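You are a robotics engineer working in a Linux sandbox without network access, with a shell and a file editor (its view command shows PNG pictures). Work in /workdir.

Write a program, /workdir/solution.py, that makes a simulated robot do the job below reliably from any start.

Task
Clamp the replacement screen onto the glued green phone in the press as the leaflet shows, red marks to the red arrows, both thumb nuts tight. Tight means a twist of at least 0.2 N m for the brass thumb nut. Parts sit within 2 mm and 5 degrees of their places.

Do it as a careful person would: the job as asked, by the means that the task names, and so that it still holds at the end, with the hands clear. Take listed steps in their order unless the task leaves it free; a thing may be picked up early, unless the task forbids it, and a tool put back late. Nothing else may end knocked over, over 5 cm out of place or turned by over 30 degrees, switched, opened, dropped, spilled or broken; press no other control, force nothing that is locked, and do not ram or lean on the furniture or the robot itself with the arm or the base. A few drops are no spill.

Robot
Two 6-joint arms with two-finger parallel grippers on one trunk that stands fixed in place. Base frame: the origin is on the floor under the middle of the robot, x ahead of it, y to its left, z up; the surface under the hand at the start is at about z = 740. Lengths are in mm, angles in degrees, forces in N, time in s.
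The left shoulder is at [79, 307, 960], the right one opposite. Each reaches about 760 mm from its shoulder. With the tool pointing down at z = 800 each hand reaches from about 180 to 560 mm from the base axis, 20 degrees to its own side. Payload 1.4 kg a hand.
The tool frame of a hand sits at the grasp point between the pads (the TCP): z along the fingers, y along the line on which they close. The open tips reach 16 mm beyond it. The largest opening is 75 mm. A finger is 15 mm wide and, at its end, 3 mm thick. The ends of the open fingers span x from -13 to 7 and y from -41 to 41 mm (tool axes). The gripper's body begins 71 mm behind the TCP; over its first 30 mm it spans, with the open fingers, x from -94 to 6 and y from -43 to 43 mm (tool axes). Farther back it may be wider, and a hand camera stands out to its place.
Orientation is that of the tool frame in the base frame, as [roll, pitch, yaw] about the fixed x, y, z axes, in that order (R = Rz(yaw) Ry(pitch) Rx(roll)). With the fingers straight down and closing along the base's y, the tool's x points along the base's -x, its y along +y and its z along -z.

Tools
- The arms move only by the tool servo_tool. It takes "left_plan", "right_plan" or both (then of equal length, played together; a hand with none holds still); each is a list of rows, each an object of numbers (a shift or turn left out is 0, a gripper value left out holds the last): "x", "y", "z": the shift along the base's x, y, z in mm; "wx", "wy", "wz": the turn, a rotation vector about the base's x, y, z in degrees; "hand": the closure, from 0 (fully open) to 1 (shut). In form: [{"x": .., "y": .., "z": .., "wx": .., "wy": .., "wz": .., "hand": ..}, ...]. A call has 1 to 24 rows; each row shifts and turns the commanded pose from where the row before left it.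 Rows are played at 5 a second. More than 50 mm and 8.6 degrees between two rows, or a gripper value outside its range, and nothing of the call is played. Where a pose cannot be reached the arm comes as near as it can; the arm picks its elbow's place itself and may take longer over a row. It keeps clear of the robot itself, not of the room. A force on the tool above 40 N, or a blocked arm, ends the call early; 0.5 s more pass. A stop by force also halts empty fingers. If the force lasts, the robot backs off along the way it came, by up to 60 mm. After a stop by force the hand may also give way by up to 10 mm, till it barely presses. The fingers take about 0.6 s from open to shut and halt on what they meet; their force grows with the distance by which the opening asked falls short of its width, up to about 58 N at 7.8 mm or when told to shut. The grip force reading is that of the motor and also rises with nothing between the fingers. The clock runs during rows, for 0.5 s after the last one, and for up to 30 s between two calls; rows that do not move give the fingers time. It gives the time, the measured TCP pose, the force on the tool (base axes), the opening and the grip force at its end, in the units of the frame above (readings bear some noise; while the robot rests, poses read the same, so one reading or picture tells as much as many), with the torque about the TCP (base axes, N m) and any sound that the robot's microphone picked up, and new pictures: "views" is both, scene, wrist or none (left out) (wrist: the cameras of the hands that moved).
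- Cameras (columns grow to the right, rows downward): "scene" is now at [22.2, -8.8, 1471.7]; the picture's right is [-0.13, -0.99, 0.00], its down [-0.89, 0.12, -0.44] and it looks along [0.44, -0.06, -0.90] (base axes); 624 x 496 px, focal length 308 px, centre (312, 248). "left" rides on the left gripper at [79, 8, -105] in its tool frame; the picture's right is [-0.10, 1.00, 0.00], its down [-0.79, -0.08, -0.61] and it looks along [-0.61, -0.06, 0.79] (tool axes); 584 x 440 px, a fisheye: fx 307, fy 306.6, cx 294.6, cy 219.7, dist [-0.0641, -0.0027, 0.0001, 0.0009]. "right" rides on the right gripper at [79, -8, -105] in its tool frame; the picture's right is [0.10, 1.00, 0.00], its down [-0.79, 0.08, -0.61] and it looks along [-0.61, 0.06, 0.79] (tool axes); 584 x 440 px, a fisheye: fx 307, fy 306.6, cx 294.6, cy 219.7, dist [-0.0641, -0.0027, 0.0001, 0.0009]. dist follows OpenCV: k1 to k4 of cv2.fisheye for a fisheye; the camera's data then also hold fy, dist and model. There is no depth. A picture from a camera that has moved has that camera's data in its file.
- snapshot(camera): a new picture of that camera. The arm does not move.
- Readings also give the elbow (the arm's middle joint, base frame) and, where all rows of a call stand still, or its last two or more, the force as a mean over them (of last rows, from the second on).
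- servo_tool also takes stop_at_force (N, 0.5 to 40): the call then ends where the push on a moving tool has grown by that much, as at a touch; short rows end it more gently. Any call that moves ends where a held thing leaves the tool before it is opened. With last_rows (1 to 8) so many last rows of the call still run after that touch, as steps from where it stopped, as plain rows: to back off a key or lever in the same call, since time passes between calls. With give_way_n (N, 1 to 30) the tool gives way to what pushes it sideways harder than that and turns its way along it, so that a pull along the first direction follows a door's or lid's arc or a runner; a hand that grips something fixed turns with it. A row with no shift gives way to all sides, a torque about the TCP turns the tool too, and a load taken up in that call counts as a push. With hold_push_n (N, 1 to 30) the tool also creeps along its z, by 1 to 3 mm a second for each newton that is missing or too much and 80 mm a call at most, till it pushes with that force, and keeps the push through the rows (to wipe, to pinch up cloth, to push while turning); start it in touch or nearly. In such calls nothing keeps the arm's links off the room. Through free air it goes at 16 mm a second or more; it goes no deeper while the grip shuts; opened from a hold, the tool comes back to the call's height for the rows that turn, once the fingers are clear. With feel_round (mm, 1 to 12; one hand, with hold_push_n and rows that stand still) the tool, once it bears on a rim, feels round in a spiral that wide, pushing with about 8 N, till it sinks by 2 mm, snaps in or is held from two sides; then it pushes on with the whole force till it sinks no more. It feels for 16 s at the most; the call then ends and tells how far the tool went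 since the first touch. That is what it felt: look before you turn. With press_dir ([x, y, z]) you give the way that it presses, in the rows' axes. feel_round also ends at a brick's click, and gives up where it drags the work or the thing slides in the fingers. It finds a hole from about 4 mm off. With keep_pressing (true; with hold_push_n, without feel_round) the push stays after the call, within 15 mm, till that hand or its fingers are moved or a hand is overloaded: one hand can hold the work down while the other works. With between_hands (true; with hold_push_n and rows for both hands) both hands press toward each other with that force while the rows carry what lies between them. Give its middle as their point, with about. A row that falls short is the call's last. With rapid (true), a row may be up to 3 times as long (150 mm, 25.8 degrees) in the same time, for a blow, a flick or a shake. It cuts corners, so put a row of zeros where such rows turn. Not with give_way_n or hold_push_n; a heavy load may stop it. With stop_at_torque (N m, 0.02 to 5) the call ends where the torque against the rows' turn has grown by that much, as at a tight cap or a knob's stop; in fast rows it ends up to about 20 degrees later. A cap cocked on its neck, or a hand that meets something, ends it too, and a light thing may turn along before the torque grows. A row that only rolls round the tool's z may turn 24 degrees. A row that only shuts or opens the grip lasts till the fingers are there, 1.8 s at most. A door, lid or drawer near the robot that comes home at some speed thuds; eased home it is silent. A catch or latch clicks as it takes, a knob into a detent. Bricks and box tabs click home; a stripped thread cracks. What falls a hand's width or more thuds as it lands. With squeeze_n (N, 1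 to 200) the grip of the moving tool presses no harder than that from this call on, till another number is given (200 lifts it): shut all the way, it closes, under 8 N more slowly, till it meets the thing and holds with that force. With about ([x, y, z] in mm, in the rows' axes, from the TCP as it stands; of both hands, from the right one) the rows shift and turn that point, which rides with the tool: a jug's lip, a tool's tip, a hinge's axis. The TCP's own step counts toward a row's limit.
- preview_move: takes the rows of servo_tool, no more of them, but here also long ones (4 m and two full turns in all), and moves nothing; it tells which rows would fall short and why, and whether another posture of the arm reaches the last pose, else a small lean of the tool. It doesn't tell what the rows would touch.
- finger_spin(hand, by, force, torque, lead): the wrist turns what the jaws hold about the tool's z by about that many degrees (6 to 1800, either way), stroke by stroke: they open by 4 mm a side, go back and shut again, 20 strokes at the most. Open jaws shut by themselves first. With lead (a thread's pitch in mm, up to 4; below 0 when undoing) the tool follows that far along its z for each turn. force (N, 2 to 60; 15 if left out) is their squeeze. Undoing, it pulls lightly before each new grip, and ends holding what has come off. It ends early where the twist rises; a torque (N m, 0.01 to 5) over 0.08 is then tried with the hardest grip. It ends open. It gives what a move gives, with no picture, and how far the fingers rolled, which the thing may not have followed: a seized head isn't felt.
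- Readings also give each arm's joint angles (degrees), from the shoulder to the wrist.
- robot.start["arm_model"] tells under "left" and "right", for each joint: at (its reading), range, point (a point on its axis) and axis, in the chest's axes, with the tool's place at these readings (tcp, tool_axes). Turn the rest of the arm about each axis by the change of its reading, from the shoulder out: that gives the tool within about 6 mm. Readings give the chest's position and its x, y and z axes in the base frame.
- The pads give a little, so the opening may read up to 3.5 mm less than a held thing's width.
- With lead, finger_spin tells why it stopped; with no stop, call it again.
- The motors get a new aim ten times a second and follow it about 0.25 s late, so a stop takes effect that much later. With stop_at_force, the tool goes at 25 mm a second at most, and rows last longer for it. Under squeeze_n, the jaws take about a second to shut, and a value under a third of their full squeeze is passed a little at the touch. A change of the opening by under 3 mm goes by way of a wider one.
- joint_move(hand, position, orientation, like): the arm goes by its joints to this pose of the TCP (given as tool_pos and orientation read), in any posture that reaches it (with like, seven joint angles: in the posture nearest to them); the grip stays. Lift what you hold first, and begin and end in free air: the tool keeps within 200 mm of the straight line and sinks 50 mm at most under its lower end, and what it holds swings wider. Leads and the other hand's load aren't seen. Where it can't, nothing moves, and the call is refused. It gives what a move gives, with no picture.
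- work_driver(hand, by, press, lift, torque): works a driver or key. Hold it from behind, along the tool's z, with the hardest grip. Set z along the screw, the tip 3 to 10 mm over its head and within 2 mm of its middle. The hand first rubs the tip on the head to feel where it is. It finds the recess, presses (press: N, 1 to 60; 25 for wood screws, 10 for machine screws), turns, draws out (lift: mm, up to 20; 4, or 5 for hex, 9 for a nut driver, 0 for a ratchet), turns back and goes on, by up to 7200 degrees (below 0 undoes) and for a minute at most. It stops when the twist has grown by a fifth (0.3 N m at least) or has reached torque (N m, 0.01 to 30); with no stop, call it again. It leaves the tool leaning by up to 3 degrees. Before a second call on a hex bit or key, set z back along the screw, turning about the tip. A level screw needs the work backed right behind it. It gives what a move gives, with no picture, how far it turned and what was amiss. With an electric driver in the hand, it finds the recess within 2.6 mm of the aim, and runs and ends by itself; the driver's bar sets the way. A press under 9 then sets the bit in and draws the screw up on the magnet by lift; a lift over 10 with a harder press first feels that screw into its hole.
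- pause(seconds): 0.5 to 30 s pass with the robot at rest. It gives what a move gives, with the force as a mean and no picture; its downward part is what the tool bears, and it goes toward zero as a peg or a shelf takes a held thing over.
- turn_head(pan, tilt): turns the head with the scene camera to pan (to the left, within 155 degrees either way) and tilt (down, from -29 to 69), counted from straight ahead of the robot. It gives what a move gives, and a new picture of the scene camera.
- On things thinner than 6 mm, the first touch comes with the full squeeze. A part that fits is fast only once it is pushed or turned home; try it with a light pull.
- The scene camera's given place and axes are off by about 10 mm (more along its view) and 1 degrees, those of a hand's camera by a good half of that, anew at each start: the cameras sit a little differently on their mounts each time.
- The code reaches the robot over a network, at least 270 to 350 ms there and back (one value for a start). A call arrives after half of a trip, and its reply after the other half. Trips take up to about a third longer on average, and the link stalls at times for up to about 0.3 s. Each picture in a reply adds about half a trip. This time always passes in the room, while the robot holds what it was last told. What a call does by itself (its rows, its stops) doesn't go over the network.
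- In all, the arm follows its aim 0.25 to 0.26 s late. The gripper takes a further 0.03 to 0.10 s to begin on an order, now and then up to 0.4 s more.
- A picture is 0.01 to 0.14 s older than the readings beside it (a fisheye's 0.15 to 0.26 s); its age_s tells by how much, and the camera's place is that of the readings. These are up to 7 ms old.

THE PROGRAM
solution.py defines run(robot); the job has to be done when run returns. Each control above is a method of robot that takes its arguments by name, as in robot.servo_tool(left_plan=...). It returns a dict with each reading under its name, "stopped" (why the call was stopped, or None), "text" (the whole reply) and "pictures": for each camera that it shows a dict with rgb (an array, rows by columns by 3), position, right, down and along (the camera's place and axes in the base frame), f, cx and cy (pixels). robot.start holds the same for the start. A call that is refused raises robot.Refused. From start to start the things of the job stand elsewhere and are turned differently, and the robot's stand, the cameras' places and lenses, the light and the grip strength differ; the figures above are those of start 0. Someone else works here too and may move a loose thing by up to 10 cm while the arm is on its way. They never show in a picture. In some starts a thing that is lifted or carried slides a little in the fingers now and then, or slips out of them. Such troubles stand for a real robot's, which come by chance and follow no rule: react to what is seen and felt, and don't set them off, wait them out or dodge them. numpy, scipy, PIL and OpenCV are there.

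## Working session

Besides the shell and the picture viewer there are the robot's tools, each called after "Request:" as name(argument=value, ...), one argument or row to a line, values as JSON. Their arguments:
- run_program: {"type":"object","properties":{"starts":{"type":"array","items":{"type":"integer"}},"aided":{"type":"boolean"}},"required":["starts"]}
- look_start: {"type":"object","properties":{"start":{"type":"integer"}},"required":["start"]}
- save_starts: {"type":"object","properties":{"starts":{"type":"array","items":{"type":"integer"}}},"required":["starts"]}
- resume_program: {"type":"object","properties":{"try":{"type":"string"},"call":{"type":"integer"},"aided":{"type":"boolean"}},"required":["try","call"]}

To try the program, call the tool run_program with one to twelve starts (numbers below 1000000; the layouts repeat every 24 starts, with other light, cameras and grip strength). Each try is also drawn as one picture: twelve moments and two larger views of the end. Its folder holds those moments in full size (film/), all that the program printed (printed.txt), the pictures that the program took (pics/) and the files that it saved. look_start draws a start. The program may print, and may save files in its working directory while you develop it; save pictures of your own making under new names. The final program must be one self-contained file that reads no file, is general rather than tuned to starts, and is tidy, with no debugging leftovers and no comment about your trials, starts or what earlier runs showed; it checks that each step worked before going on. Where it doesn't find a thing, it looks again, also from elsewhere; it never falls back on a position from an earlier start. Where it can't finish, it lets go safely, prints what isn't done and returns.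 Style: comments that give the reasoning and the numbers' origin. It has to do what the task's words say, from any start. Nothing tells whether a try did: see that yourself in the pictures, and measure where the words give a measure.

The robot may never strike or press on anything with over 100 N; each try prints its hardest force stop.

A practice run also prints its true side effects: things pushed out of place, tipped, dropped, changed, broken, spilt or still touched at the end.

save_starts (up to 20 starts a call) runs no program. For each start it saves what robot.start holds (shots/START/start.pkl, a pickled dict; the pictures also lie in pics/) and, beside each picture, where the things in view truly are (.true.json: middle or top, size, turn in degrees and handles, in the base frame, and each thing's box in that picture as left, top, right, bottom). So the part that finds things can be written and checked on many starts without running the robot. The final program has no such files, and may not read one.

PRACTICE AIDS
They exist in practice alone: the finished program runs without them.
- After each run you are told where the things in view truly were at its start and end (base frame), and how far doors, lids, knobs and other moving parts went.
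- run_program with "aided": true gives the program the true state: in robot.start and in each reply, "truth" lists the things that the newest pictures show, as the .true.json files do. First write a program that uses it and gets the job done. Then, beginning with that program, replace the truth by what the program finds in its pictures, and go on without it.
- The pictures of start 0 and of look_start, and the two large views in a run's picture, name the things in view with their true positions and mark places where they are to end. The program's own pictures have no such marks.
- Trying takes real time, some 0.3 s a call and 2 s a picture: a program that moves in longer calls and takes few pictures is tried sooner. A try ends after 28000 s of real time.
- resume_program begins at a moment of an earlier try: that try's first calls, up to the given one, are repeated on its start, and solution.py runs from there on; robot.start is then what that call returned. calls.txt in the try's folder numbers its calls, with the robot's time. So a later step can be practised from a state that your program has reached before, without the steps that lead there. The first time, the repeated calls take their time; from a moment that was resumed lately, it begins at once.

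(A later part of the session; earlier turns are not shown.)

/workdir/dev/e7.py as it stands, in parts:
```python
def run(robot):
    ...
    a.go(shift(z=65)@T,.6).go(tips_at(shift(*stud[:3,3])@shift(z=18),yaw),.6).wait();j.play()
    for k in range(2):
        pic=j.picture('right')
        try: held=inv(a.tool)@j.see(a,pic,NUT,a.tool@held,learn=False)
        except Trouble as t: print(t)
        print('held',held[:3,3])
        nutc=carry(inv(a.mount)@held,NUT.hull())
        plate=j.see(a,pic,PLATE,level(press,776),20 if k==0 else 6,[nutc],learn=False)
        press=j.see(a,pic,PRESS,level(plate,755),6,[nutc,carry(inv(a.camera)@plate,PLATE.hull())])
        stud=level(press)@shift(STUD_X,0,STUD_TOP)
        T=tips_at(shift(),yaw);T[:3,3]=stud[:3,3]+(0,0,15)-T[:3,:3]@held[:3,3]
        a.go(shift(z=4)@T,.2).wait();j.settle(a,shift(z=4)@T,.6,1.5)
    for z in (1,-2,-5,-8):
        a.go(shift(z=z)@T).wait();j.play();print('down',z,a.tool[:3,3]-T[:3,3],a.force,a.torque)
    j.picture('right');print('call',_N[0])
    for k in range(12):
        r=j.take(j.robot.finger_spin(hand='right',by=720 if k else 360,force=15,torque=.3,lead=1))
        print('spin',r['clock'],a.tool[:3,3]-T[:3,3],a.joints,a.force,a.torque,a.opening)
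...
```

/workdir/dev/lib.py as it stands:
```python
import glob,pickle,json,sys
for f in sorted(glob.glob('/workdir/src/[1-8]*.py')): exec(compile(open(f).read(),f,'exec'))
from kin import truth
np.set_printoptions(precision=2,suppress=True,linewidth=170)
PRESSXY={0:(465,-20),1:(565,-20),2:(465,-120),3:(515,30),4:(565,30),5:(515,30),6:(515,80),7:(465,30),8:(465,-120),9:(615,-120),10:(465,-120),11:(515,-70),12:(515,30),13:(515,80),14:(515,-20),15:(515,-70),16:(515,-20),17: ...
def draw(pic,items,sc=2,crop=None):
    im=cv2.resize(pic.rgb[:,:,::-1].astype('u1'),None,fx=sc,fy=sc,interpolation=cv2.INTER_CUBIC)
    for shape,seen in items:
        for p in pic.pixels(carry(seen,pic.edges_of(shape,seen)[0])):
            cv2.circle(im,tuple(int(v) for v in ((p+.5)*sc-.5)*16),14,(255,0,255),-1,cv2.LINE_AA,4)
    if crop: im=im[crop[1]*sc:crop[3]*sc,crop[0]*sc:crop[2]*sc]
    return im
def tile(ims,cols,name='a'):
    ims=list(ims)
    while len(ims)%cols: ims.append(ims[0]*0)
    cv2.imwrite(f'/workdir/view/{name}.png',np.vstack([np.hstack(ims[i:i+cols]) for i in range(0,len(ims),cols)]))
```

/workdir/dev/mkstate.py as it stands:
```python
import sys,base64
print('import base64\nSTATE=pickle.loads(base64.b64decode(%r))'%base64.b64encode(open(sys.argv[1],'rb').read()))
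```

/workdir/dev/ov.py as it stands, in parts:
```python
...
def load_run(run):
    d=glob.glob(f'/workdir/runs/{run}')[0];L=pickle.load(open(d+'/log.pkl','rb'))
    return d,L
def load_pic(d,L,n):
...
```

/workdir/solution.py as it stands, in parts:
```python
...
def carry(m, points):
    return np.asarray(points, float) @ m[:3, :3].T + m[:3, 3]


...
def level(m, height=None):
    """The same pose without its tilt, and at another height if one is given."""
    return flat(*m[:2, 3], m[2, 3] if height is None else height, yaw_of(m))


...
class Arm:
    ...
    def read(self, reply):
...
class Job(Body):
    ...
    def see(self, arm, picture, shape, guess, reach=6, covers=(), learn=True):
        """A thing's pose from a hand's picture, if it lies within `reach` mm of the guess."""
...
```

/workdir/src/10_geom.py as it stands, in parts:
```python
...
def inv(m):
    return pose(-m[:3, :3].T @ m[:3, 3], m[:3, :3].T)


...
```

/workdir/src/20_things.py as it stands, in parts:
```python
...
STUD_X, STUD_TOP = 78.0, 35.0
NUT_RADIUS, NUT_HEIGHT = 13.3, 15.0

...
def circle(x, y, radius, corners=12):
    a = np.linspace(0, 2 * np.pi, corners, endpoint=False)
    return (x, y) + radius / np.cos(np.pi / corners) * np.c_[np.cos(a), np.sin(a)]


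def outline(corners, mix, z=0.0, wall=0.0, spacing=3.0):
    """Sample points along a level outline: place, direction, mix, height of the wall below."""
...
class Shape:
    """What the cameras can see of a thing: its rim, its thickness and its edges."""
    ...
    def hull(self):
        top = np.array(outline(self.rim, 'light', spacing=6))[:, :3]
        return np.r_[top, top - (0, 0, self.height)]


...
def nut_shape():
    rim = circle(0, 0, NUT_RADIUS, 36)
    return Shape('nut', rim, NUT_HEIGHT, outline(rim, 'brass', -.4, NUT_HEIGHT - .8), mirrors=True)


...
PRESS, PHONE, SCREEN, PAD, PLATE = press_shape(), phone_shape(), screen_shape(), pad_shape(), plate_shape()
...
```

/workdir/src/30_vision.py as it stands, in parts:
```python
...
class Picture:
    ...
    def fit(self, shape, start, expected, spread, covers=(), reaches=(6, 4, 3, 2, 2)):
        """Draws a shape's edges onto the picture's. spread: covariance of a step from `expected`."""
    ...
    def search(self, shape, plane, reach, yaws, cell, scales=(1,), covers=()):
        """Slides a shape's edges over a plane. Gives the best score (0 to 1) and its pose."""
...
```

View /workdir/view/a.png

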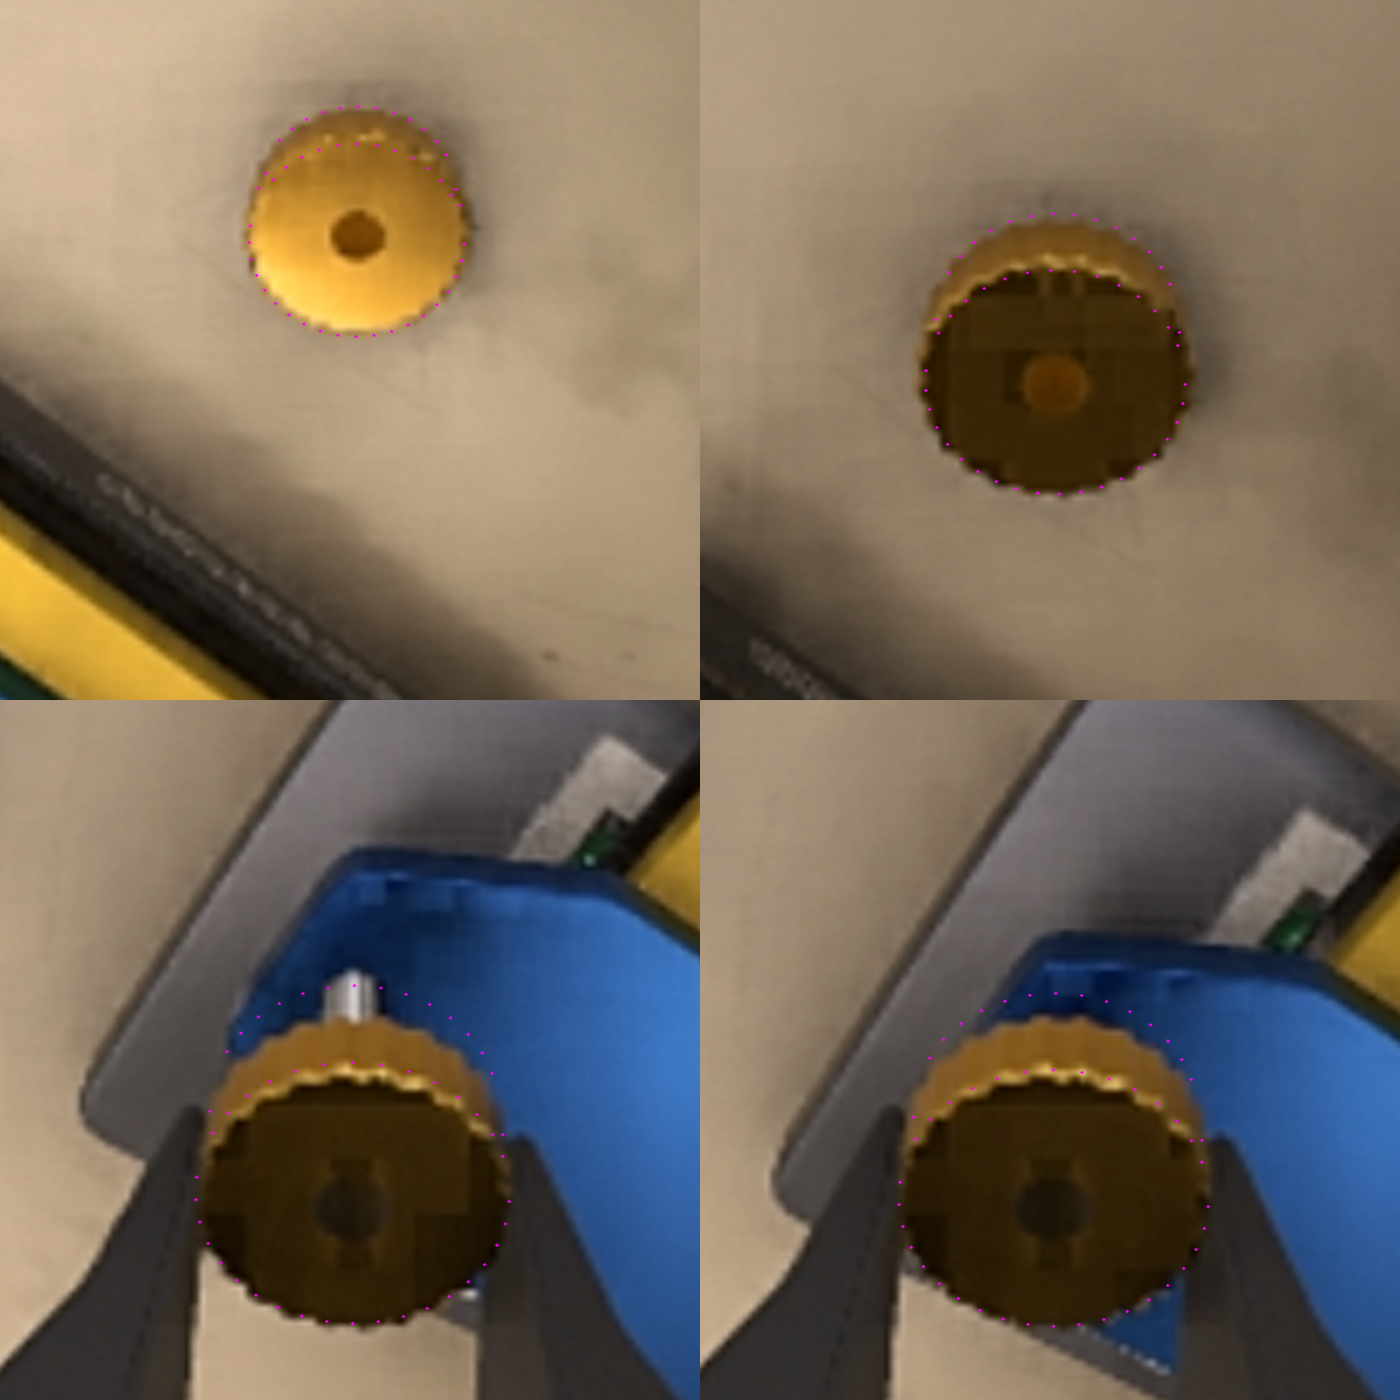

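```bash
cd /workdir/dev && cat > a15.py <<'E'
from ov import *
d,L=load_run('012_start0');E=[(e,load_pic(d,L,e['n'])) for e in L if e['shape']=='nut']
for r in (13,13.3,13.6):
  for w in (7,8,9,10,11):
    rim=circle(0,0,r,36);N=Shape('nut',rim,15,outline(rim,'brass',-.4,w),True);o=[]
    for e,p in E:
        ex=inv(e['camera'])@e['guess']
        sc,st=p.search(N,ex,(10,10),[0],.8)
        f=p.fit(N,st,st,np.diag(np.square([10,10,10,.5,.5,.1])),(),(5,4,3,2,2))
        o+=[f.share,*((e['camera']@f.seen)[:3,3] if e['n']<10 else (e['mount']@f.seen)[:3,3])]
    print(r,w,np.array(o))
E
python3 a15.py
```

```text
13 7 [  0.99 353.39 -55.8  767.57   0.95 353.05 -54.86 761.6    0.4    9.8   -0.57   4.5    0.77   9.45  -0.33  -2.17]
13 8 [  1.   353.76 -55.43 766.68   0.97 353.64 -54.29 760.52   0.29   9.28  -0.35   4.84   0.83   8.51  -0.23  -1.03]
13 9 [  1.   354.22 -55.   765.59   0.98 354.3  -53.69 759.29   0.29   9.17  -0.35   4.37   0.92   7.49  -0.18   0.2 ]
13 10 [  1.   354.76 -54.47 764.21   0.99 354.96 -53.06 758.     0.31   9.5   -0.3    1.03   0.9    6.51  -0.15   1.32]
13 11 [  0.96 355.31 -53.95 762.86   0.92 355.57 -52.45 756.77   0.33   9.05  -0.41   0.22   0.94   5.68  -0.07   2.22]
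13.3 7 [  0.99 354.46 -54.75 764.12   0.95 354.1  -53.84 758.96   0.79   7.43  -0.34   1.05   0.77   8.01  -0.23   0.02]
13.3 8 [  1.   354.83 -54.39 763.24   0.99 354.7  -53.26 757.85   0.91   6.56  -0.28   2.09   0.84   7.11  -0.12   1.11]
13.3 9 [  1.   355.25 -53.98 762.22   0.98 355.33 -52.67 756.68   0.9    5.74  -0.19   3.04   0.9    6.07  -0.07   2.37]
13.3 10 [  1.   355.79 -53.46 760.87   0.99 356.   -52.05 755.4    0.92   4.96  -0.14   3.92   0.9    5.07  -0.04   3.52]
13.3 11 [  0.96 356.31 -52.97 759.61   0.92 356.6  -51.46 754.2    0.92   4.15  -0.09   4.82   0.94   4.2    0.03   4.48]
13.6 7 [  0.99 355.52 -53.71 760.69   0.96 355.16 -52.82 756.29   0.79   5.99  -0.23   3.25   0.77   6.57  -0.13   2.21]
13.6 8 [  1.   355.91 -53.33 759.77   0.99 355.76 -52.23 755.17   0.91   5.14  -0.18   4.27   0.8    5.72  -0.03   3.24]
13.6 9 [  1.   356.32 -52.93 758.77   0.98 356.38 -51.65 754.03   0.92   4.31  -0.09   5.24   0.9    4.68   0.05   4.5 ]
13.6 10 [  1.   356.83 -52.44 757.51   0.98 357.01 -51.09 752.86   0.92   3.51  -0.03   6.14   0.91   3.67   0.07   5.69]
13.6 11 [  1.   357.32 -51.99 756.34   0.95 357.64 -50.46 751.59   0.92   2.72   0.02   7.01   0.94   2.77   0.13   6.69]
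```

```bash
cd /workdir && sed -i "s/outline(rim, 'brass', -.4, NUT_HEIGHT - .8)/outline(rim, 'brass', -.4, 10.5)/; s/NUT_RADIUS, NUT_HEIGHT = 13.3/NUT_RADIUS, NUT_HEIGHT = 13.6/" src/20_things.py && python3 - <<'E'
s=open('dev/e7.py').read()
s=s.replace("        press=j.see(a,pic,PRESS,level(plate,755),6,[nutc,carry(inv(a.camera)@plate,PLATE.hull())])\n","        press=level(plate,755)\n")
open('dev/e7.py','w').write(s)
E
(cat src/[1-8]*.py dev/dbg.py; python3 dev/mkstate.py runs/010_start0/state.pkl; cat dev/e7.py) > solution.py; tail -3 runs/012_start0/calls.txt
```

```text
150 222.6 s servo_tool
151 223.9 s servo_tool
152 224.2 s snapshot
```

Request:
resume_program(
  try="010_start0",
  call=128,
  aided=true,
)

```text
start 0: the program ran to its end; ended at 288 s after 26 calls; force stops 0; side effects: sp plate is still touched; picture: runs/013_start0/film.png
truly, at the start (base frame, mm): glued green phone middle [439.0, 298.0, 757.0], turned -120.0 degrees; replacement screen middle [522.0, 250.0, 754.0], turned -120.0 degrees; yellow rubber pad middle [415.0, -297.0, 756.0], turned -68.0 degrees; blue pressure plate middle [496.0, -263.0, 757.0], turned -68.0 degrees; brass thumb nut middle [411.0, -393.0, 753.0], turned 101.0 degrees; brass thumb nut middle [365.0, -57.0, 747.0], turned -20.0 degrees; black press board middle [418.0, -295.0, 747.0], turned -68.0 degrees; screen press base middle [465.0, -20.0, 765.0], turned -90.0 degrees; grey screen board middle [479.0, 275.0, 746.0], turned -120.0 degrees
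truly, at the end (base frame, mm): replacement screen middle [442.0, -21.0, 762.0], turned -91.0 degrees; yellow rubber pad middle [448.0, -19.0, 766.0], turned -91.0 degrees; blue pressure plate middle [465.0, -20.0, 772.0], turned -90.0 degrees; brass thumb nut middle [465.0, -98.0, 789.0], turned -124.0 degrees; screen press base middle [465.0, -20.0, 765.0], turned -90.0 degrees; black press board middle [418.0, -295.0, 747.0], turned -68.0 degrees; press leaflet middle [773.0, -45.0, 873.0], turned -82.0 degrees; grey screen board middle [479.0, 275.0, 746.0], turned -120.0 degrees
  see#6 r nut score 0.98 share 1.00 hits 27 at [356.99 -52.22 757.31  -0.35  -0.24  -6.  ] vs guess [-1.01 -0.22  2.31 -0.35 -0.24 -6.  ] off [ 0.28 -0.09  0.38  0.58 -1.36 -1.69]
  see#8 r nut score 0.90 share 0.99 hits 28 at [357.39 -51.04 752.81  -0.61   1.05  -4.5 ] vs guess [ 0.28  1.21 -2.19 -0.66  1.01  1.5 ] off [ 0.28 -0.09  0.38  0.58 -1.36 -1.69]
  settle True in 2 calls, to call 10 [-0.29  0.36  0.06  0.04 -0.09  0.13]
opening 26.9
  see#13 r nut score 0.50 share 0.97 hits 18 at [459.39 -92.72 817.69   0.22   0.19 -13.85] vs guess [ 0.71  0.66 -1.45  0.02  0.29 -1.5 ] off [ 0.28 -0.09  0.38  0.58 -1.36 -1.69]
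held [0.06 0.04 4.74]
  see#13 r plate score 0.67 share 0.85 hits 97 at [457.38 -15.98 775.73  -3.64   4.81 -89.14] vs guess [ 1.   -1.04 -0.27 -5.38  0.76  0.36] off [ 0.28 -0.09  0.38  0.58 -1.36 -1.69]
  settle True in 2 calls, to call 15 [-0.57 -0.46 -1.49  0.04  0.06 -0.14]
  see#16 r nut score 0.47 share 0.74 hits 13 at [457.57 -94.29 807.7    0.01  -0.08 -11.19] vs guess [-0.31  0.08  0.19 -0.17 -0.33  3.  ] off [ 0.28 -0.09  0.38  0.58 -1.36 -1.69]
held [0.23 0.31 4.55]
  see#16 r plate score 0.58 share 0.86 hits 92 at [458.34 -15.1  777.45  -3.71   4.15 -89.47] vs guess [-0.86  0.98  1.45 -5.01  0.31 -0.28] off [ 0.28 -0.09  0.38  0.58 -1.36 -1.69]
  settle True in 1 calls, to call 17 [-0.14  0.41  1.27  0.01 -0.13  0.24]
down 1 [0.71 0.22 0.39] [-0.2 -0.3 -0.1] [-0.05  0.    0.01]
down -2 [-0.71  0.59 -5.69] [1.7 0.1 0.9] [-0.03  0.07  0.06]
down -5 [ 0.4  -0.49 -4.91] [ 2.5  0.7 -0.3] [ 0.02  0.07 -0.04]
down -8 [-0.83  0.68 -9.69] [-2.4 -0.1  0. ] [-0.01  0.03  0.04]
call 22
  !call 23 finger_spin None ['fingers rolled: 102.0', 'strokes: 4']
spin 283.7 [  0.51   3.09 -37.35] [ 21.91  48.55  84.11  48.13   0.19 116.69] [ 0.5 -0.7  2.4] [-0.01  0.12  0.03] 74.5
[('blue pres', [466.0, -20.0, 772.0], -90.0, 4), ('brass thu', [465.0, -98.0, 789.0], -124.0, 0), ('screen pr', [465.0, -20.0, 765.0], -90.0, 0)]
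  !call 25 finger_spin the grip shut on nothing ['fingers rolled: 0.0', 'strokes: 0', 'stopped: the grip shut on nothing']
spin 287.8 [ -4.04  -0.99 -37.13] [ 21.66  48.48  84.11  49.62   0.21 116.8 ] [ 0.4 -0.6 -0.3] [0.02 0.07 0.15] 36.9
[('blue pres', [465.0, -20.0, 772.0], -90.0, 4), ('brass thu', [465.0, -98.0, 789.0], -124.0, 0), ('screen pr', [465.0, -20.0, 765.0], -90.0, 0)]
```

```bash
cd /workdir && ls -la . src dev runs && wc -l src/*.py dev/*.py && cat src/10_geom.py src/20_things.py
```

```text
.:
total 76
drwxr-xr-x  9 agent agent  4096 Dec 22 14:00 .
drwxr-xr-x 22 root  root   4096 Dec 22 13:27 ..
drwxr-xr-x  2 agent agent  4096 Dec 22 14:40 dev
drwxr-xr-x  2 agent agent  4096 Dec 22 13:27 pics
drwxr-xr-x 16 agent agent  4096 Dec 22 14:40 runs
drwxr-xr-x 26 agent agent  4096 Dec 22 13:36 shots
-rw-r--r--  1 agent agent 40680 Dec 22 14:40 solution.py
drwxr-xr-x  2 agent agent  4096 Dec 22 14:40 src
drwxr-xr-x  3 agent agent  4096 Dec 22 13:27 start0
drwxr-xr-x  2 agent agent  4096 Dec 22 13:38 view

dev:
total 36004
drwxr-xr-x 2 agent agent     4096 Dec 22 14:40 .
drwxr-xr-x 9 agent agent     4096 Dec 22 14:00 ..
-rw-r--r-- 1 agent agent      313 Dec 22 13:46 a1.py
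-rw-r--r-- 1 agent agent      501 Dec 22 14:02 a10.py
-rw-r--r-- 1 agent agent      472 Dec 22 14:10 a11.py
-rw-r--r-- 1 agent agent      960 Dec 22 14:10 a12.py
-rw-r--r-- 1 agent agent      743 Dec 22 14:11 a13.py
-rw-r--r-- 1 agent agent      442 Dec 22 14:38 a14.py
-rw-r--r-- 1 agent agent      543 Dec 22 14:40 a15.py
-rw-r--r-- 1 agent agent      390 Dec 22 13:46 a2.py
-rw-r--r-- 1 agent agent      728 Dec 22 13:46 a3.py
-rw-r--r-- 1 agent agent     1615 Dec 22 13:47 a4.py
-rw-r--r-- 1 agent agent      911 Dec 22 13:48 a5.py
-rw-r--r-- 1 agent agent     1298 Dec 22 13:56 a6.py
-rw-r--r-- 1 agent agent     3111 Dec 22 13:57 a7.py
-rw-r--r-- 1 agent agent      966 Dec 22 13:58 a8.py
-rw-r--r-- 1 agent agent     1260 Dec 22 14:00 a9.py
-rw-r--r-- 1 agent agent     2014 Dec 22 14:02 ba.py
-rw-r--r-- 1 agent agent     1771 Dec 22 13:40 base.py
-rw-r--r-- 1 agent agent     1852 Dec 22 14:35 dbg.py
-rw-r--r-- 1 agent agent      858 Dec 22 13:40 e1.py
-rw-r--r-- 1 agent agent     1782 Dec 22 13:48 e2.py
-rw-r--r-- 1 agent agent     1807 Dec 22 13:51 e3.py
-rw-r--r-- 1 agent agent     1248 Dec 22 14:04 e4.py
-rw-r--r-- 1 agent agent      946 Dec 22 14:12 e5.py
-rw-r--r-- 1 agent agent      357 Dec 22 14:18 e6.py
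-rw-r--r-- 1 agent agent     1994 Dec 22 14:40 e7.py
-rw-r--r-- 1 agent agent     1593 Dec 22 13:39 k1.py
-rw-r--r-- 1 agent agent     1037 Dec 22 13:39 k2.py
-rw-r--r-- 1 agent agent      978 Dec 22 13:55 k3.py
-rw-r--r-- 1 agent agent     1885 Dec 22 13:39 kin.py
-rw-r--r-- 1 agent agent     1129 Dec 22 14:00 lib.py
-rw-r--r-- 1 agent agent      131 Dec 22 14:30 mkstate.py
-rw-r--r-- 1 agent agent      792 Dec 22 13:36 mont.py
-rw-r--r-- 1 agent agent     1549 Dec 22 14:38 ov.py
-rw-r--r-- 1 agent agent 36709695 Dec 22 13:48 press0.pkl
-rw-r--r-- 1 agent agent      838 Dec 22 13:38 show.py
-rw-r--r-- 1 agent agent     1054 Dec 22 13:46 vis0.py
-rw-r--r-- 1 agent agent     3585 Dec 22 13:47 vis1.py

runs:
total 64
drwxr-xr-x 16 agent agent 4096 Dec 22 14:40 .
drwxr-xr-x  9 agent agent 4096 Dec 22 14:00 ..
drwxr-xr-x  3 agent agent 4096 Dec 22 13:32 002_start1
drwxr-xr-x  4 agent agent 4096 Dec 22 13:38 004_start0
drwxr-xr-x  4 agent agent 4096 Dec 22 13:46 005_start0
drwxr-xr-x  4 agent agent 4096 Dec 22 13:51 006_start0
drwxr-xr-x  4 agent agent 4096 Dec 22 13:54 007_start0
drwxr-xr-x  4 agent agent 4096 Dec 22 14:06 008_start0
drwxr-xr-x  4 agent agent 4096 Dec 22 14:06 008_start3
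drwxr-xr-x  4 agent agent 4096 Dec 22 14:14 009_start1
drwxr-xr-x  4 agent agent 4096 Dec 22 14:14 009_start9
drwxr-xr-x  4 agent agent 4096 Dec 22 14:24 010_start0
drwxr-xr-x  4 agent agent 4096 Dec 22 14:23 010_start7
drwxr-xr-x  4 agent agent 4096 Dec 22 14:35 011_start0
drwxr-xr-x  4 agent agent 4096 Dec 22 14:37 012_start0
drwxr-xr-x  4 agent agent 4096 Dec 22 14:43 013_start0

src:
total 52
drwxr-xr-x 2 agent agent  4096 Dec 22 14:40 .
drwxr-xr-x 9 agent agent  4096 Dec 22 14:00 ..
-rw-r--r-- 1 agent agent  2127 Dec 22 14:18 10_geom.py
-rw-r--r-- 1 agent agent  5814 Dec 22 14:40 20_things.py
-rw-r--r-- 1 agent agent  8415 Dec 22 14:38 30_vision.py
-rw-r--r-- 1 agent agent 11563 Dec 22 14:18 40_arm.py
-rw-r--r-- 1 agent agent  5955 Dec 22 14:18 50_job.py
   86 src/10_geom.py
  130 src/20_things.py
  140 src/30_vision.py
  206 src/40_arm.py
  115 src/50_job.py
    7 dev/a1.py
   12 dev/a10.py
   12 dev/a11.py
   16 dev/a12.py
   14 dev/a13.py
   10 dev/a14.py
   11 dev/a15.py
    7 dev/a2.py
   14 dev/a3.py
   31 dev/a4.py
   17 dev/a5.py
   20 dev/a6.py
   58 dev/a7.py
   16 dev/a8.py
   18 dev/a9.py
   27 dev/ba.py
   33 dev/base.py
   32 dev/dbg.py
   16 dev/e1.py
   33 dev/e2.py
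   33 dev/e3.py
   23 dev/e4.py
   20 dev/e5.py
    7 dev/e6.py
   35 dev/e7.py
   28 dev/k1.py
   19 dev/k2.py
   15 dev/k3.py
   42 dev/kin.py
   16 dev/lib.py
    2 dev/mkstate.py
   16 dev/mont.py
   26 dev/ov.py
   17 dev/show.py
   20 dev/vis0.py
   74 dev/vis1.py
 1474 total
import itertools

import cv2
import numpy as np
from scipy.spatial.transform import Rotation


class Trouble(Exception):
    """A step did not work out; the text says what was seen or felt."""


# ---------------------------------------------------------------- poses
# A pose is a 4x4 matrix. A "step" is six numbers: a shift (mm) and a rotation vector (degrees).

def pose(place=(0, 0, 0), axes=np.eye(3)):
    m = np.eye(4)
    m[:3, :3], m[:3, 3] = axes, place
    return m


def shift(x=0.0, y=0.0, z=0.0):
    return pose((x, y, z))


def turn(axis, degrees):
    c, s = np.cos(np.radians(degrees)), np.sin(np.radians(degrees))
    i, j = {'x': (1, 2), 'y': (2, 0), 'z': (0, 1)}[axis]
    m = np.eye(4)
    m[i, i], m[i, j], m[j, i], m[j, j] = c, -s, s, c
    return m


def inv(m):
    return pose(-m[:3, :3].T @ m[:3, 3], m[:3, :3].T)


def carry(m, points):
    return np.asarray(points, float) @ m[:3, :3].T + m[:3, 3]


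def from_step(step):
    return pose(step[:3], Rotation.from_rotvec(step[3:], degrees=True).as_matrix())


def to_step(m):
    return np.r_[m[:3, 3], Rotation.from_matrix(m[:3, :3]).as_rotvec(degrees=True)]


def step_map(m):
    """The matrix that rewrites a small step given in frame m as one in m's parent frame."""
    out = np.kron(np.eye(2), m[:3, :3])
    out[:3, 3:] = np.radians(np.cross(m[:3, 3], m[:3, :3].T).T)
    return out


def slopes_of(function, at):
    """The Jacobian, by small differences."""
    return np.array([function(at + step) - function(at) for step in np.eye(len(at)) * .01]).T / .01


def yaw_of(m):
    return np.degrees(np.arctan2(m[1, 0], m[0, 0]))


def tilt_of(m):
    return np.degrees(np.arccos(np.clip(m[2, 2], -1, 1)))


def flat(x, y, z, yaw=0.0):
    return shift(x, y, z) @ turn('z', yaw)


def level(m, height=None):
    """The same pose without its tilt, and at another height if one is given."""
    return flat(*m[:2, 3], m[2, 3] if height is None else height, yaw_of(m))


def wrap(degrees):
    return (degrees + 180) % 360 - 180


def apart(a, b):
    """Level distance between two poses."""
    return float(np.hypot(*(a[:2, 3] - b[:2, 3])))


# ---------------------------------------------------------------- the things
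# Sizes were measured in close pictures. Each thing's frame has its origin in the middle of its
# top face and x along its length; the red marks and the red arrows are at the -x end.

TABLE = 740.0           # height of the table, as the robot's description gives it
BOARD_TOP = TABLE + 6   # both boards are 6 mm thick ...
RISER_TOP = TABLE + 13  # ... and carry each part on a block 7 mm high
STUD_X, STUD_TOP = 78.0, 35.0
NUT_RADIUS, NUT_HEIGHT = 13.6, 15.0

# An outline is looked for in the mix of red, green and blue in which its inside is the brighter.
MIXES = {'light': (.33, .33, .33), 'dark': (-.4, -.4, -.2), 'red': (1, -.5, -.5),
         'green': (-.5, 1, -.5), 'not green': (.5, -1, .5), 'yellow': (.5, .5, -1),
         'blue': (-1, 0, 1), 'not blue': (0, -.5, -.5), 'brass': (.5, .5, -1)}


def mixed(rgb, mix):
    name = list(MIXES)[mix]
    grey = rgb @ np.array(MIXES[name], 'f4')
    # Brass mirrors the room, from near black to near white: only its hue's depth is to be trusted.
    return grey * 170 / (rgb[..., 0] + 30) if name == 'brass' else grey


def box(x0, x1, y0, y1, radius=0.0):
    """Corners of a rectangle, anticlockwise, rounded if a radius is given."""
    r = radius
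    middles = [(x1 - r, y1 - r), (x0 + r, y1 - r), (x0 + r, y0 + r), (x1 - r, y0 + r)]
    return np.array([(x + r * np.cos(a), y + r * np.sin(a)) for k, (x, y) in enumerate(middles)
                     for a in np.radians(90 * k + np.linspace(0, 90, 4 if r else 1))])


def circle(x, y, radius, corners=12):
    a = np.linspace(0, 2 * np.pi, corners, endpoint=False)
    return (x, y) + radius / np.cos(np.pi / corners) * np.c_[np.cos(a), np.sin(a)]


def outline(corners, mix, z=0.0, wall=0.0, spacing=3.0):
    """Sample points along a level outline: place, direction, mix, height of the wall below."""
    corners = np.array(corners, float)
    if cv2.contourArea(corners.astype('f4'), True) < 0:
        corners = corners[::-1]
    samples = []
    for a, b in zip(corners, np.roll(corners, -1, 0)):
        length = np.linalg.norm(b - a)
        count = max(1, int(length / spacing))
        for t in (np.arange(count) + .5) / count:
            samples.append([*(a + t * (b - a)), z, *(b - a) / length, 0, list(MIXES).index(mix), wall])
    return samples


class Shape:
    """What the cameras can see of a thing: its rim, its thickness and its edges."""

    def __init__(self, name, rim, height, samples, mirrors=False):
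        self.mirrors = mirrors
        self.name, self.rim, self.height = name, np.array(rim, float), height
        self.length, self.width = np.ptp(self.rim, axis=0)
        samples = np.array(samples, float)
        self.points, self.along = samples[:, :3], samples[:, 3:6]
        self.mix, self.wall = samples[:, 6].astype(int), samples[:, 7]

    def hull(self):
        top = np.array(outline(self.rim, 'light', spacing=6))[:, :3]
        return np.r_[top, top - (0, 0, self.height)]


def press_shape():
    rim = box(-95, 95, -46, 46, 6)
    edges = outline(rim, 'dark', -.7, 14, 6)
    corner = np.array([(34, 37.5), (68, 37.5), (68, 12.5), (63, 12.5), (63, 30.5), (34, 30.5)])
    for side in (-1, 1):
        edges += outline(corner * (1, side), 'light', 4) + outline(corner * (-1, side), 'light', 4)
        edges += outline([(-91, 28.2 * side), (-91, 39.8 * side), (-78.4, 34 * side)], 'red', .1)
    return Shape('press', rim, 15, edges)


def phone_shape():
    rim = box(-62, 62, -29.5, 29.5, 7)
    return Shape('phone', rim, 7,
                 outline(rim, 'green', 0, 6) + outline(box(-60.2, 60.2, -27.7, 27.7, 5), 'not green', -.7)
                 + outline(box(-46.3, -29.2, -22.8, 2.9), 'red', -2.2) + outline(box(-56.8, -53.1, -7, 7), 'red', -2.2)
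                 + outline(box(-24.5, 41.7, -21.8, 21.8), 'dark', -2.2) + outline(box(46, 52.6, -7, 7), 'dark', -2.2))


def screen_shape():
    rim = box(-60, 60, -27.5, 27.5, 5)
    return Shape('screen', rim, 2,
                 outline(rim, 'dark', 0, 2) + outline(box(-58.1, -49.4, -23.3, -10.6), 'red', spacing=2))


def pad_shape():
    rim = box(-59, 59, -27, 27, 5)
    return Shape('pad', rim, 6, outline(rim, 'yellow', 0, 6))


def plate_shape():
    half = np.array([(61.3, -26.9), (87.7, -13), (87.7, 13), (61.3, 26.9)])
    rim = np.r_[half, -half]
    holes = [outline(circle(x, 0, 4), 'not blue') for x in (-STUD_X, STUD_X)]
    return Shape('plate', rim, 8, outline(rim, 'blue', 0, 8) + holes[0] + holes[1])


def nut_shape():
    rim = circle(0, 0, NUT_RADIUS, 36)
    return Shape('nut', rim, NUT_HEIGHT, outline(rim, 'brass', -.4, 10.5), mirrors=True)


def board_shape(name, length, width):
    rim = box(-length / 2, length / 2, -width / 2, width / 2, 8)
    return Shape(name, rim, 6, outline(rim, 'dark', -.5, 5, 6))


def finger_shape(opening):
    """The silhouette of both fingers in the tool frame: up the outside, over the tip, down the back."""
    line = np.array([(4.8, 24.9, -67), (7.2, 23.1, -50.1), (7, 7.5, -12.3), (6.9, 2.65, 15.8), (6, 0, 15.3),
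                     (-4.4, 0, 15.4), (-16.7, -.1, 1), (-54.8, 2.5, -41)]) + (0, opening / 2, 0)
    samples = []
    for side in (1, -1):
        for a, b, count in zip(line * (1, side, 1), line[1:] * (1, side, 1), (5, 14, 14, 3, 4, 10, 14)):
            for t in np.linspace(0, 1, count + 4)[2:-2]:
                samples.append([*(a + t * (b - a)), *side * (b - a) / np.linalg.norm(b - a),
                                list(MIXES).index('dark'), 0])
    return Shape('fingers', line[:, :2], 0, samples)


PRESS, PHONE, SCREEN, PAD, PLATE = press_shape(), phone_shape(), screen_shape(), pad_shape(), plate_shape()
NUT = nut_shape()
GREY_BOARD, BLACK_BOARD = board_shape('grey board', 190, 220), board_shape('black board', 220, 260)
```

```bash
cd /workdir && cat src/30_vision.py
```

```text
# ---------------------------------------------------------------- pictures

class Fit:
    """A thing's pose in a camera's frame, how sure it is, and how well the edges agree."""

    def __init__(self, seen, information, hits, visible):
        self.seen, self.information, self.hits = seen, information, hits
        self.share = hits / max(visible, 1)


class Picture:
    def __init__(self, shot):
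        self.rgb = shot['rgb'].astype('f4')
        axes = np.array([shot['right'], shot['down'], shot['along']]).T
        self.camera = pose(shot['position'], Rotation.from_matrix(axes).as_matrix())
        self.focal = np.array([shot['f'], shot.get('fy', shot['f'])])
        self.centre = np.array([shot['cx'], shot['cy']])
        self.dist = shot.get('dist')
        # The lens blurs light, not grey values: only with the gamma undone does an edge stay put.
        self.light = 255 * (self.rgb / 255) ** 2.2
        self.hidden = np.ones(self.rgb.shape[:2], 'u1')
        self.hidden[3:-3, 3:-3] = 0
        if self.dist is not None:       # a fisheye's picture ends 300 px from its centre
            rows, columns = np.indices(self.hidden.shape)
            self.hidden[np.hypot(columns - self.centre[0], rows - self.centre[1]) > 300] = 1

    def pixels(self, points):
        """Where points given in the camera's frame lie in the picture."""
        if self.dist is None:
            return points[..., :2] / np.maximum(points[..., 2:], 1) * self.focal + self.centre
        radius = np.linalg.norm(points[..., :2], axis=-1, keepdims=True) + 1e-9
        angle = np.arctan2(radius, points[..., 2:])
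        bent = angle * np.polyval([*self.dist[::-1], 1], angle ** 2)
        return points[..., :2] / radius * bent * self.focal + self.centre

    @staticmethod
    def sample(image, pixels, how=cv2.INTER_LINEAR):
        return cv2.remap(image, pixels.astype('f4'), None, how, borderMode=cv2.BORDER_REPLICATE)

    def mask(self, covers):
        """The pixels that are lost to the picture's border or to bodies (point clouds) in the way."""
        hidden = np.zeros_like(self.hidden)
        for points in covers:
            cv2.fillConvexPoly(hidden, cv2.convexHull(self.pixels(points).round().astype('i4')), 1)
        return cv2.dilate(hidden, np.ones((5, 5), 'u1')) | self.hidden

    def edges_of(self, shape, seen):
        """A shape's edges for this view: a wall that faces the camera shows its foot as well."""
        foot = shape.points - shape.wall[:, None] * (0, 0, 1)
        facing = ((inv(seen)[:3, 3] - shape.points) * np.cross(shape.along, (0, 0, 1))).sum(1) > 0
        top_px, normal = self.normals(seen, shape.points, shape.along)
        wall_px = facing * np.abs(((self.pixels(carry(seen, foot)) - top_px) * normal).sum(1))
        # The two edges of a wall under 3 px wide blur into one, about halfway down.
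        blurred = (wall_px > 0) & (wall_px < 3)
        top = np.where(blurred[:, None], (shape.points + foot) / 2, shape.points)
        both = wall_px >= 3
        weight = np.where(blurred, 1 / (1 + wall_px ** 2), np.where(both, .5, 1))
        return (np.r_[top, foot[both]], np.r_[shape.along, shape.along[both]],
                np.r_[shape.mix, shape.mix[both]], np.r_[weight * ~(both & shape.mirrors), weight[both]])

    def normals(self, seen, points, along):
        px = self.pixels(carry(seen, points))
        d = self.pixels(carry(seen, points + .1 * along)) - px
        return px, d[:, ::-1] * (-1, 1) / (np.linalg.norm(d, axis=1, keepdims=True) + 1e-9)

    def find_edges(self, px, normal, mix, reach):
        """Along each outward normal, the offset (px) of the nearest strong step, and if there is one."""
        ticks = np.arange(-reach - 3, reach + 3.1, .5)
        line = px[:, None] + ticks[None, :, None] * normal[:, None]
        sideways = (normal[:, ::-1] * (-1, 1))[:, None]
        grey, light = np.zeros((2, len(px), len(ticks)))
        for m in set(mix):
            for aside in (-1, 0, 1):    # three lines side by side average the grain away
                spots = (line + aside * sideways)[mix == m]
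                grey[mix == m] += mixed(self.sample(self.rgb, spots, cv2.INTER_CUBIC), m) / 3
                light[mix == m] += mixed(self.sample(self.rgb if m == 8 else self.light, spots, cv2.INTER_CUBIC), m)
        fall = grey[:, 4:-8] - grey[:, 8:-4]
        best = np.argmax(fall * np.exp(-.5 * (ticks[6:-6] / reach) ** 2), 1)
        rows = np.arange(len(px))
        near = best[:, None] + 6 + np.arange(-4, 5)
        slope = light[rows[:, None], near - 1] - light[rows[:, None], near + 1]
        slope = np.maximum(slope - .4 * slope.max(1, keepdims=True), 1e-9)
        found = (fall[rows, best] > 4) & (best > 0) & (best < fall.shape[1] - 1)
        return (slope * ticks[near]).sum(1) / slope.sum(1), found

    def fit(self, shape, start, expected, spread, covers=(), reaches=(6, 4, 3, 2, 2)):
        """Draws a shape's edges onto the picture's. spread: covariance of a step from `expected`."""
        hidden, prior, seen = self.mask(covers), np.linalg.inv(spread), start
        for reach in reaches:
            points, along, mix, weight = self.edges_of(shape, seen)
            px, normal = self.normals(seen, points, along)
            visible = self.sample(hidden, px[None], cv2.INTER_NEAREST)[0] == 0
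            offset, found = self.find_edges(px, normal, mix, reach)
            found &= visible
            slopes = np.array([((self.pixels(carry(seen @ from_step(step), points)) - px) * normal).sum(1)
                               for step in np.eye(6) * .01]).T / .01
            strayed, step = to_step(inv(expected) @ seen), np.zeros(6)
            for scale in np.geomspace(reach, reach / 5, 5):     # outliers lose their say by and by
                say = found * weight / (1 + ((offset - slopes @ step) / scale) ** 2)
                information = slopes.T @ (slopes * say[:, None])
                step = np.linalg.solve(information + prior, slopes.T @ (say * offset) - prior @ strayed)
            seen = seen @ from_step(step)
        hit = found & (np.abs(offset - slopes @ step) < .8)
        return Fit(seen, information, weight[hit].sum(), weight[visible].sum())

    def from_above(self, plane, half_x, half_y, cell, covers=()):
        """The picture laid flat on a plane (given in the camera's frame); columns run along its x."""
        x, y = np.meshgrid(np.arange(-half_x, half_x, cell), np.arange(-half_y, half_y, cell))
        px = self.pixels(carry(plane, np.dstack([x, y, 0 * x])))
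        return (self.sample(self.rgb, px, cv2.INTER_CUBIC),
                self.sample(self.mask(covers), px, cv2.INTER_NEAREST) == 0)

    def search(self, shape, plane, reach, yaws, cell, scales=(1,), covers=()):
        """Slides a shape's edges over a plane. Gives the best score (0 to 1) and its pose."""
        size = int(np.linalg.norm(shape.points[:, :2], axis=1).max() * max(scales) / cell) + 2
        half = (np.ceil(np.array(reach) / cell) + size) * cell
        image, visible = self.from_above(plane, *half, cell, covers)
        used, slopes = sorted(set(shape.mix)), []
        for m in used:
            dy, dx = np.gradient(cv2.GaussianBlur(mixed(image, m), (0, 0), 1))
            # Above some 3 grey values a cell only the edge's direction counts, so the light doesn't.
            slopes += [(d * visible / np.sqrt(dx ** 2 + dy ** 2 + 9)).astype('f4') for d in (dx, dy)]
        layer = 2 * np.searchsorted(used, shape.mix)
        best = (-1, plane)
        for scale in scales:
            for yaw in yaws:
                column, row = (carry(turn('z', yaw), shape.points)[:, :2] * scale / cell + size).round().astype(int).T
                inward = carry(turn('z', yaw + 90), shape.along)
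                pattern = np.zeros((len(slopes), 2 * size + 1, 2 * size + 1), 'f4')
                np.add.at(pattern, (layer, row, column), inward[:, 0])
                np.add.at(pattern, (layer + 1, row, column), inward[:, 1])
                scores = sum(cv2.matchTemplate(s, p, cv2.TM_CCORR) for s, p in zip(slopes, pattern))
                _, score, _, where = cv2.minMaxLoc(scores / len(layer))
                if score > best[0]:
                    seen = plane @ flat(*((np.array(where) + size) * cell - half), 0, yaw)
                    seen[:3, 3] /= scale        # what looks larger is nearer
                    best = (score, seen)
        return best
```

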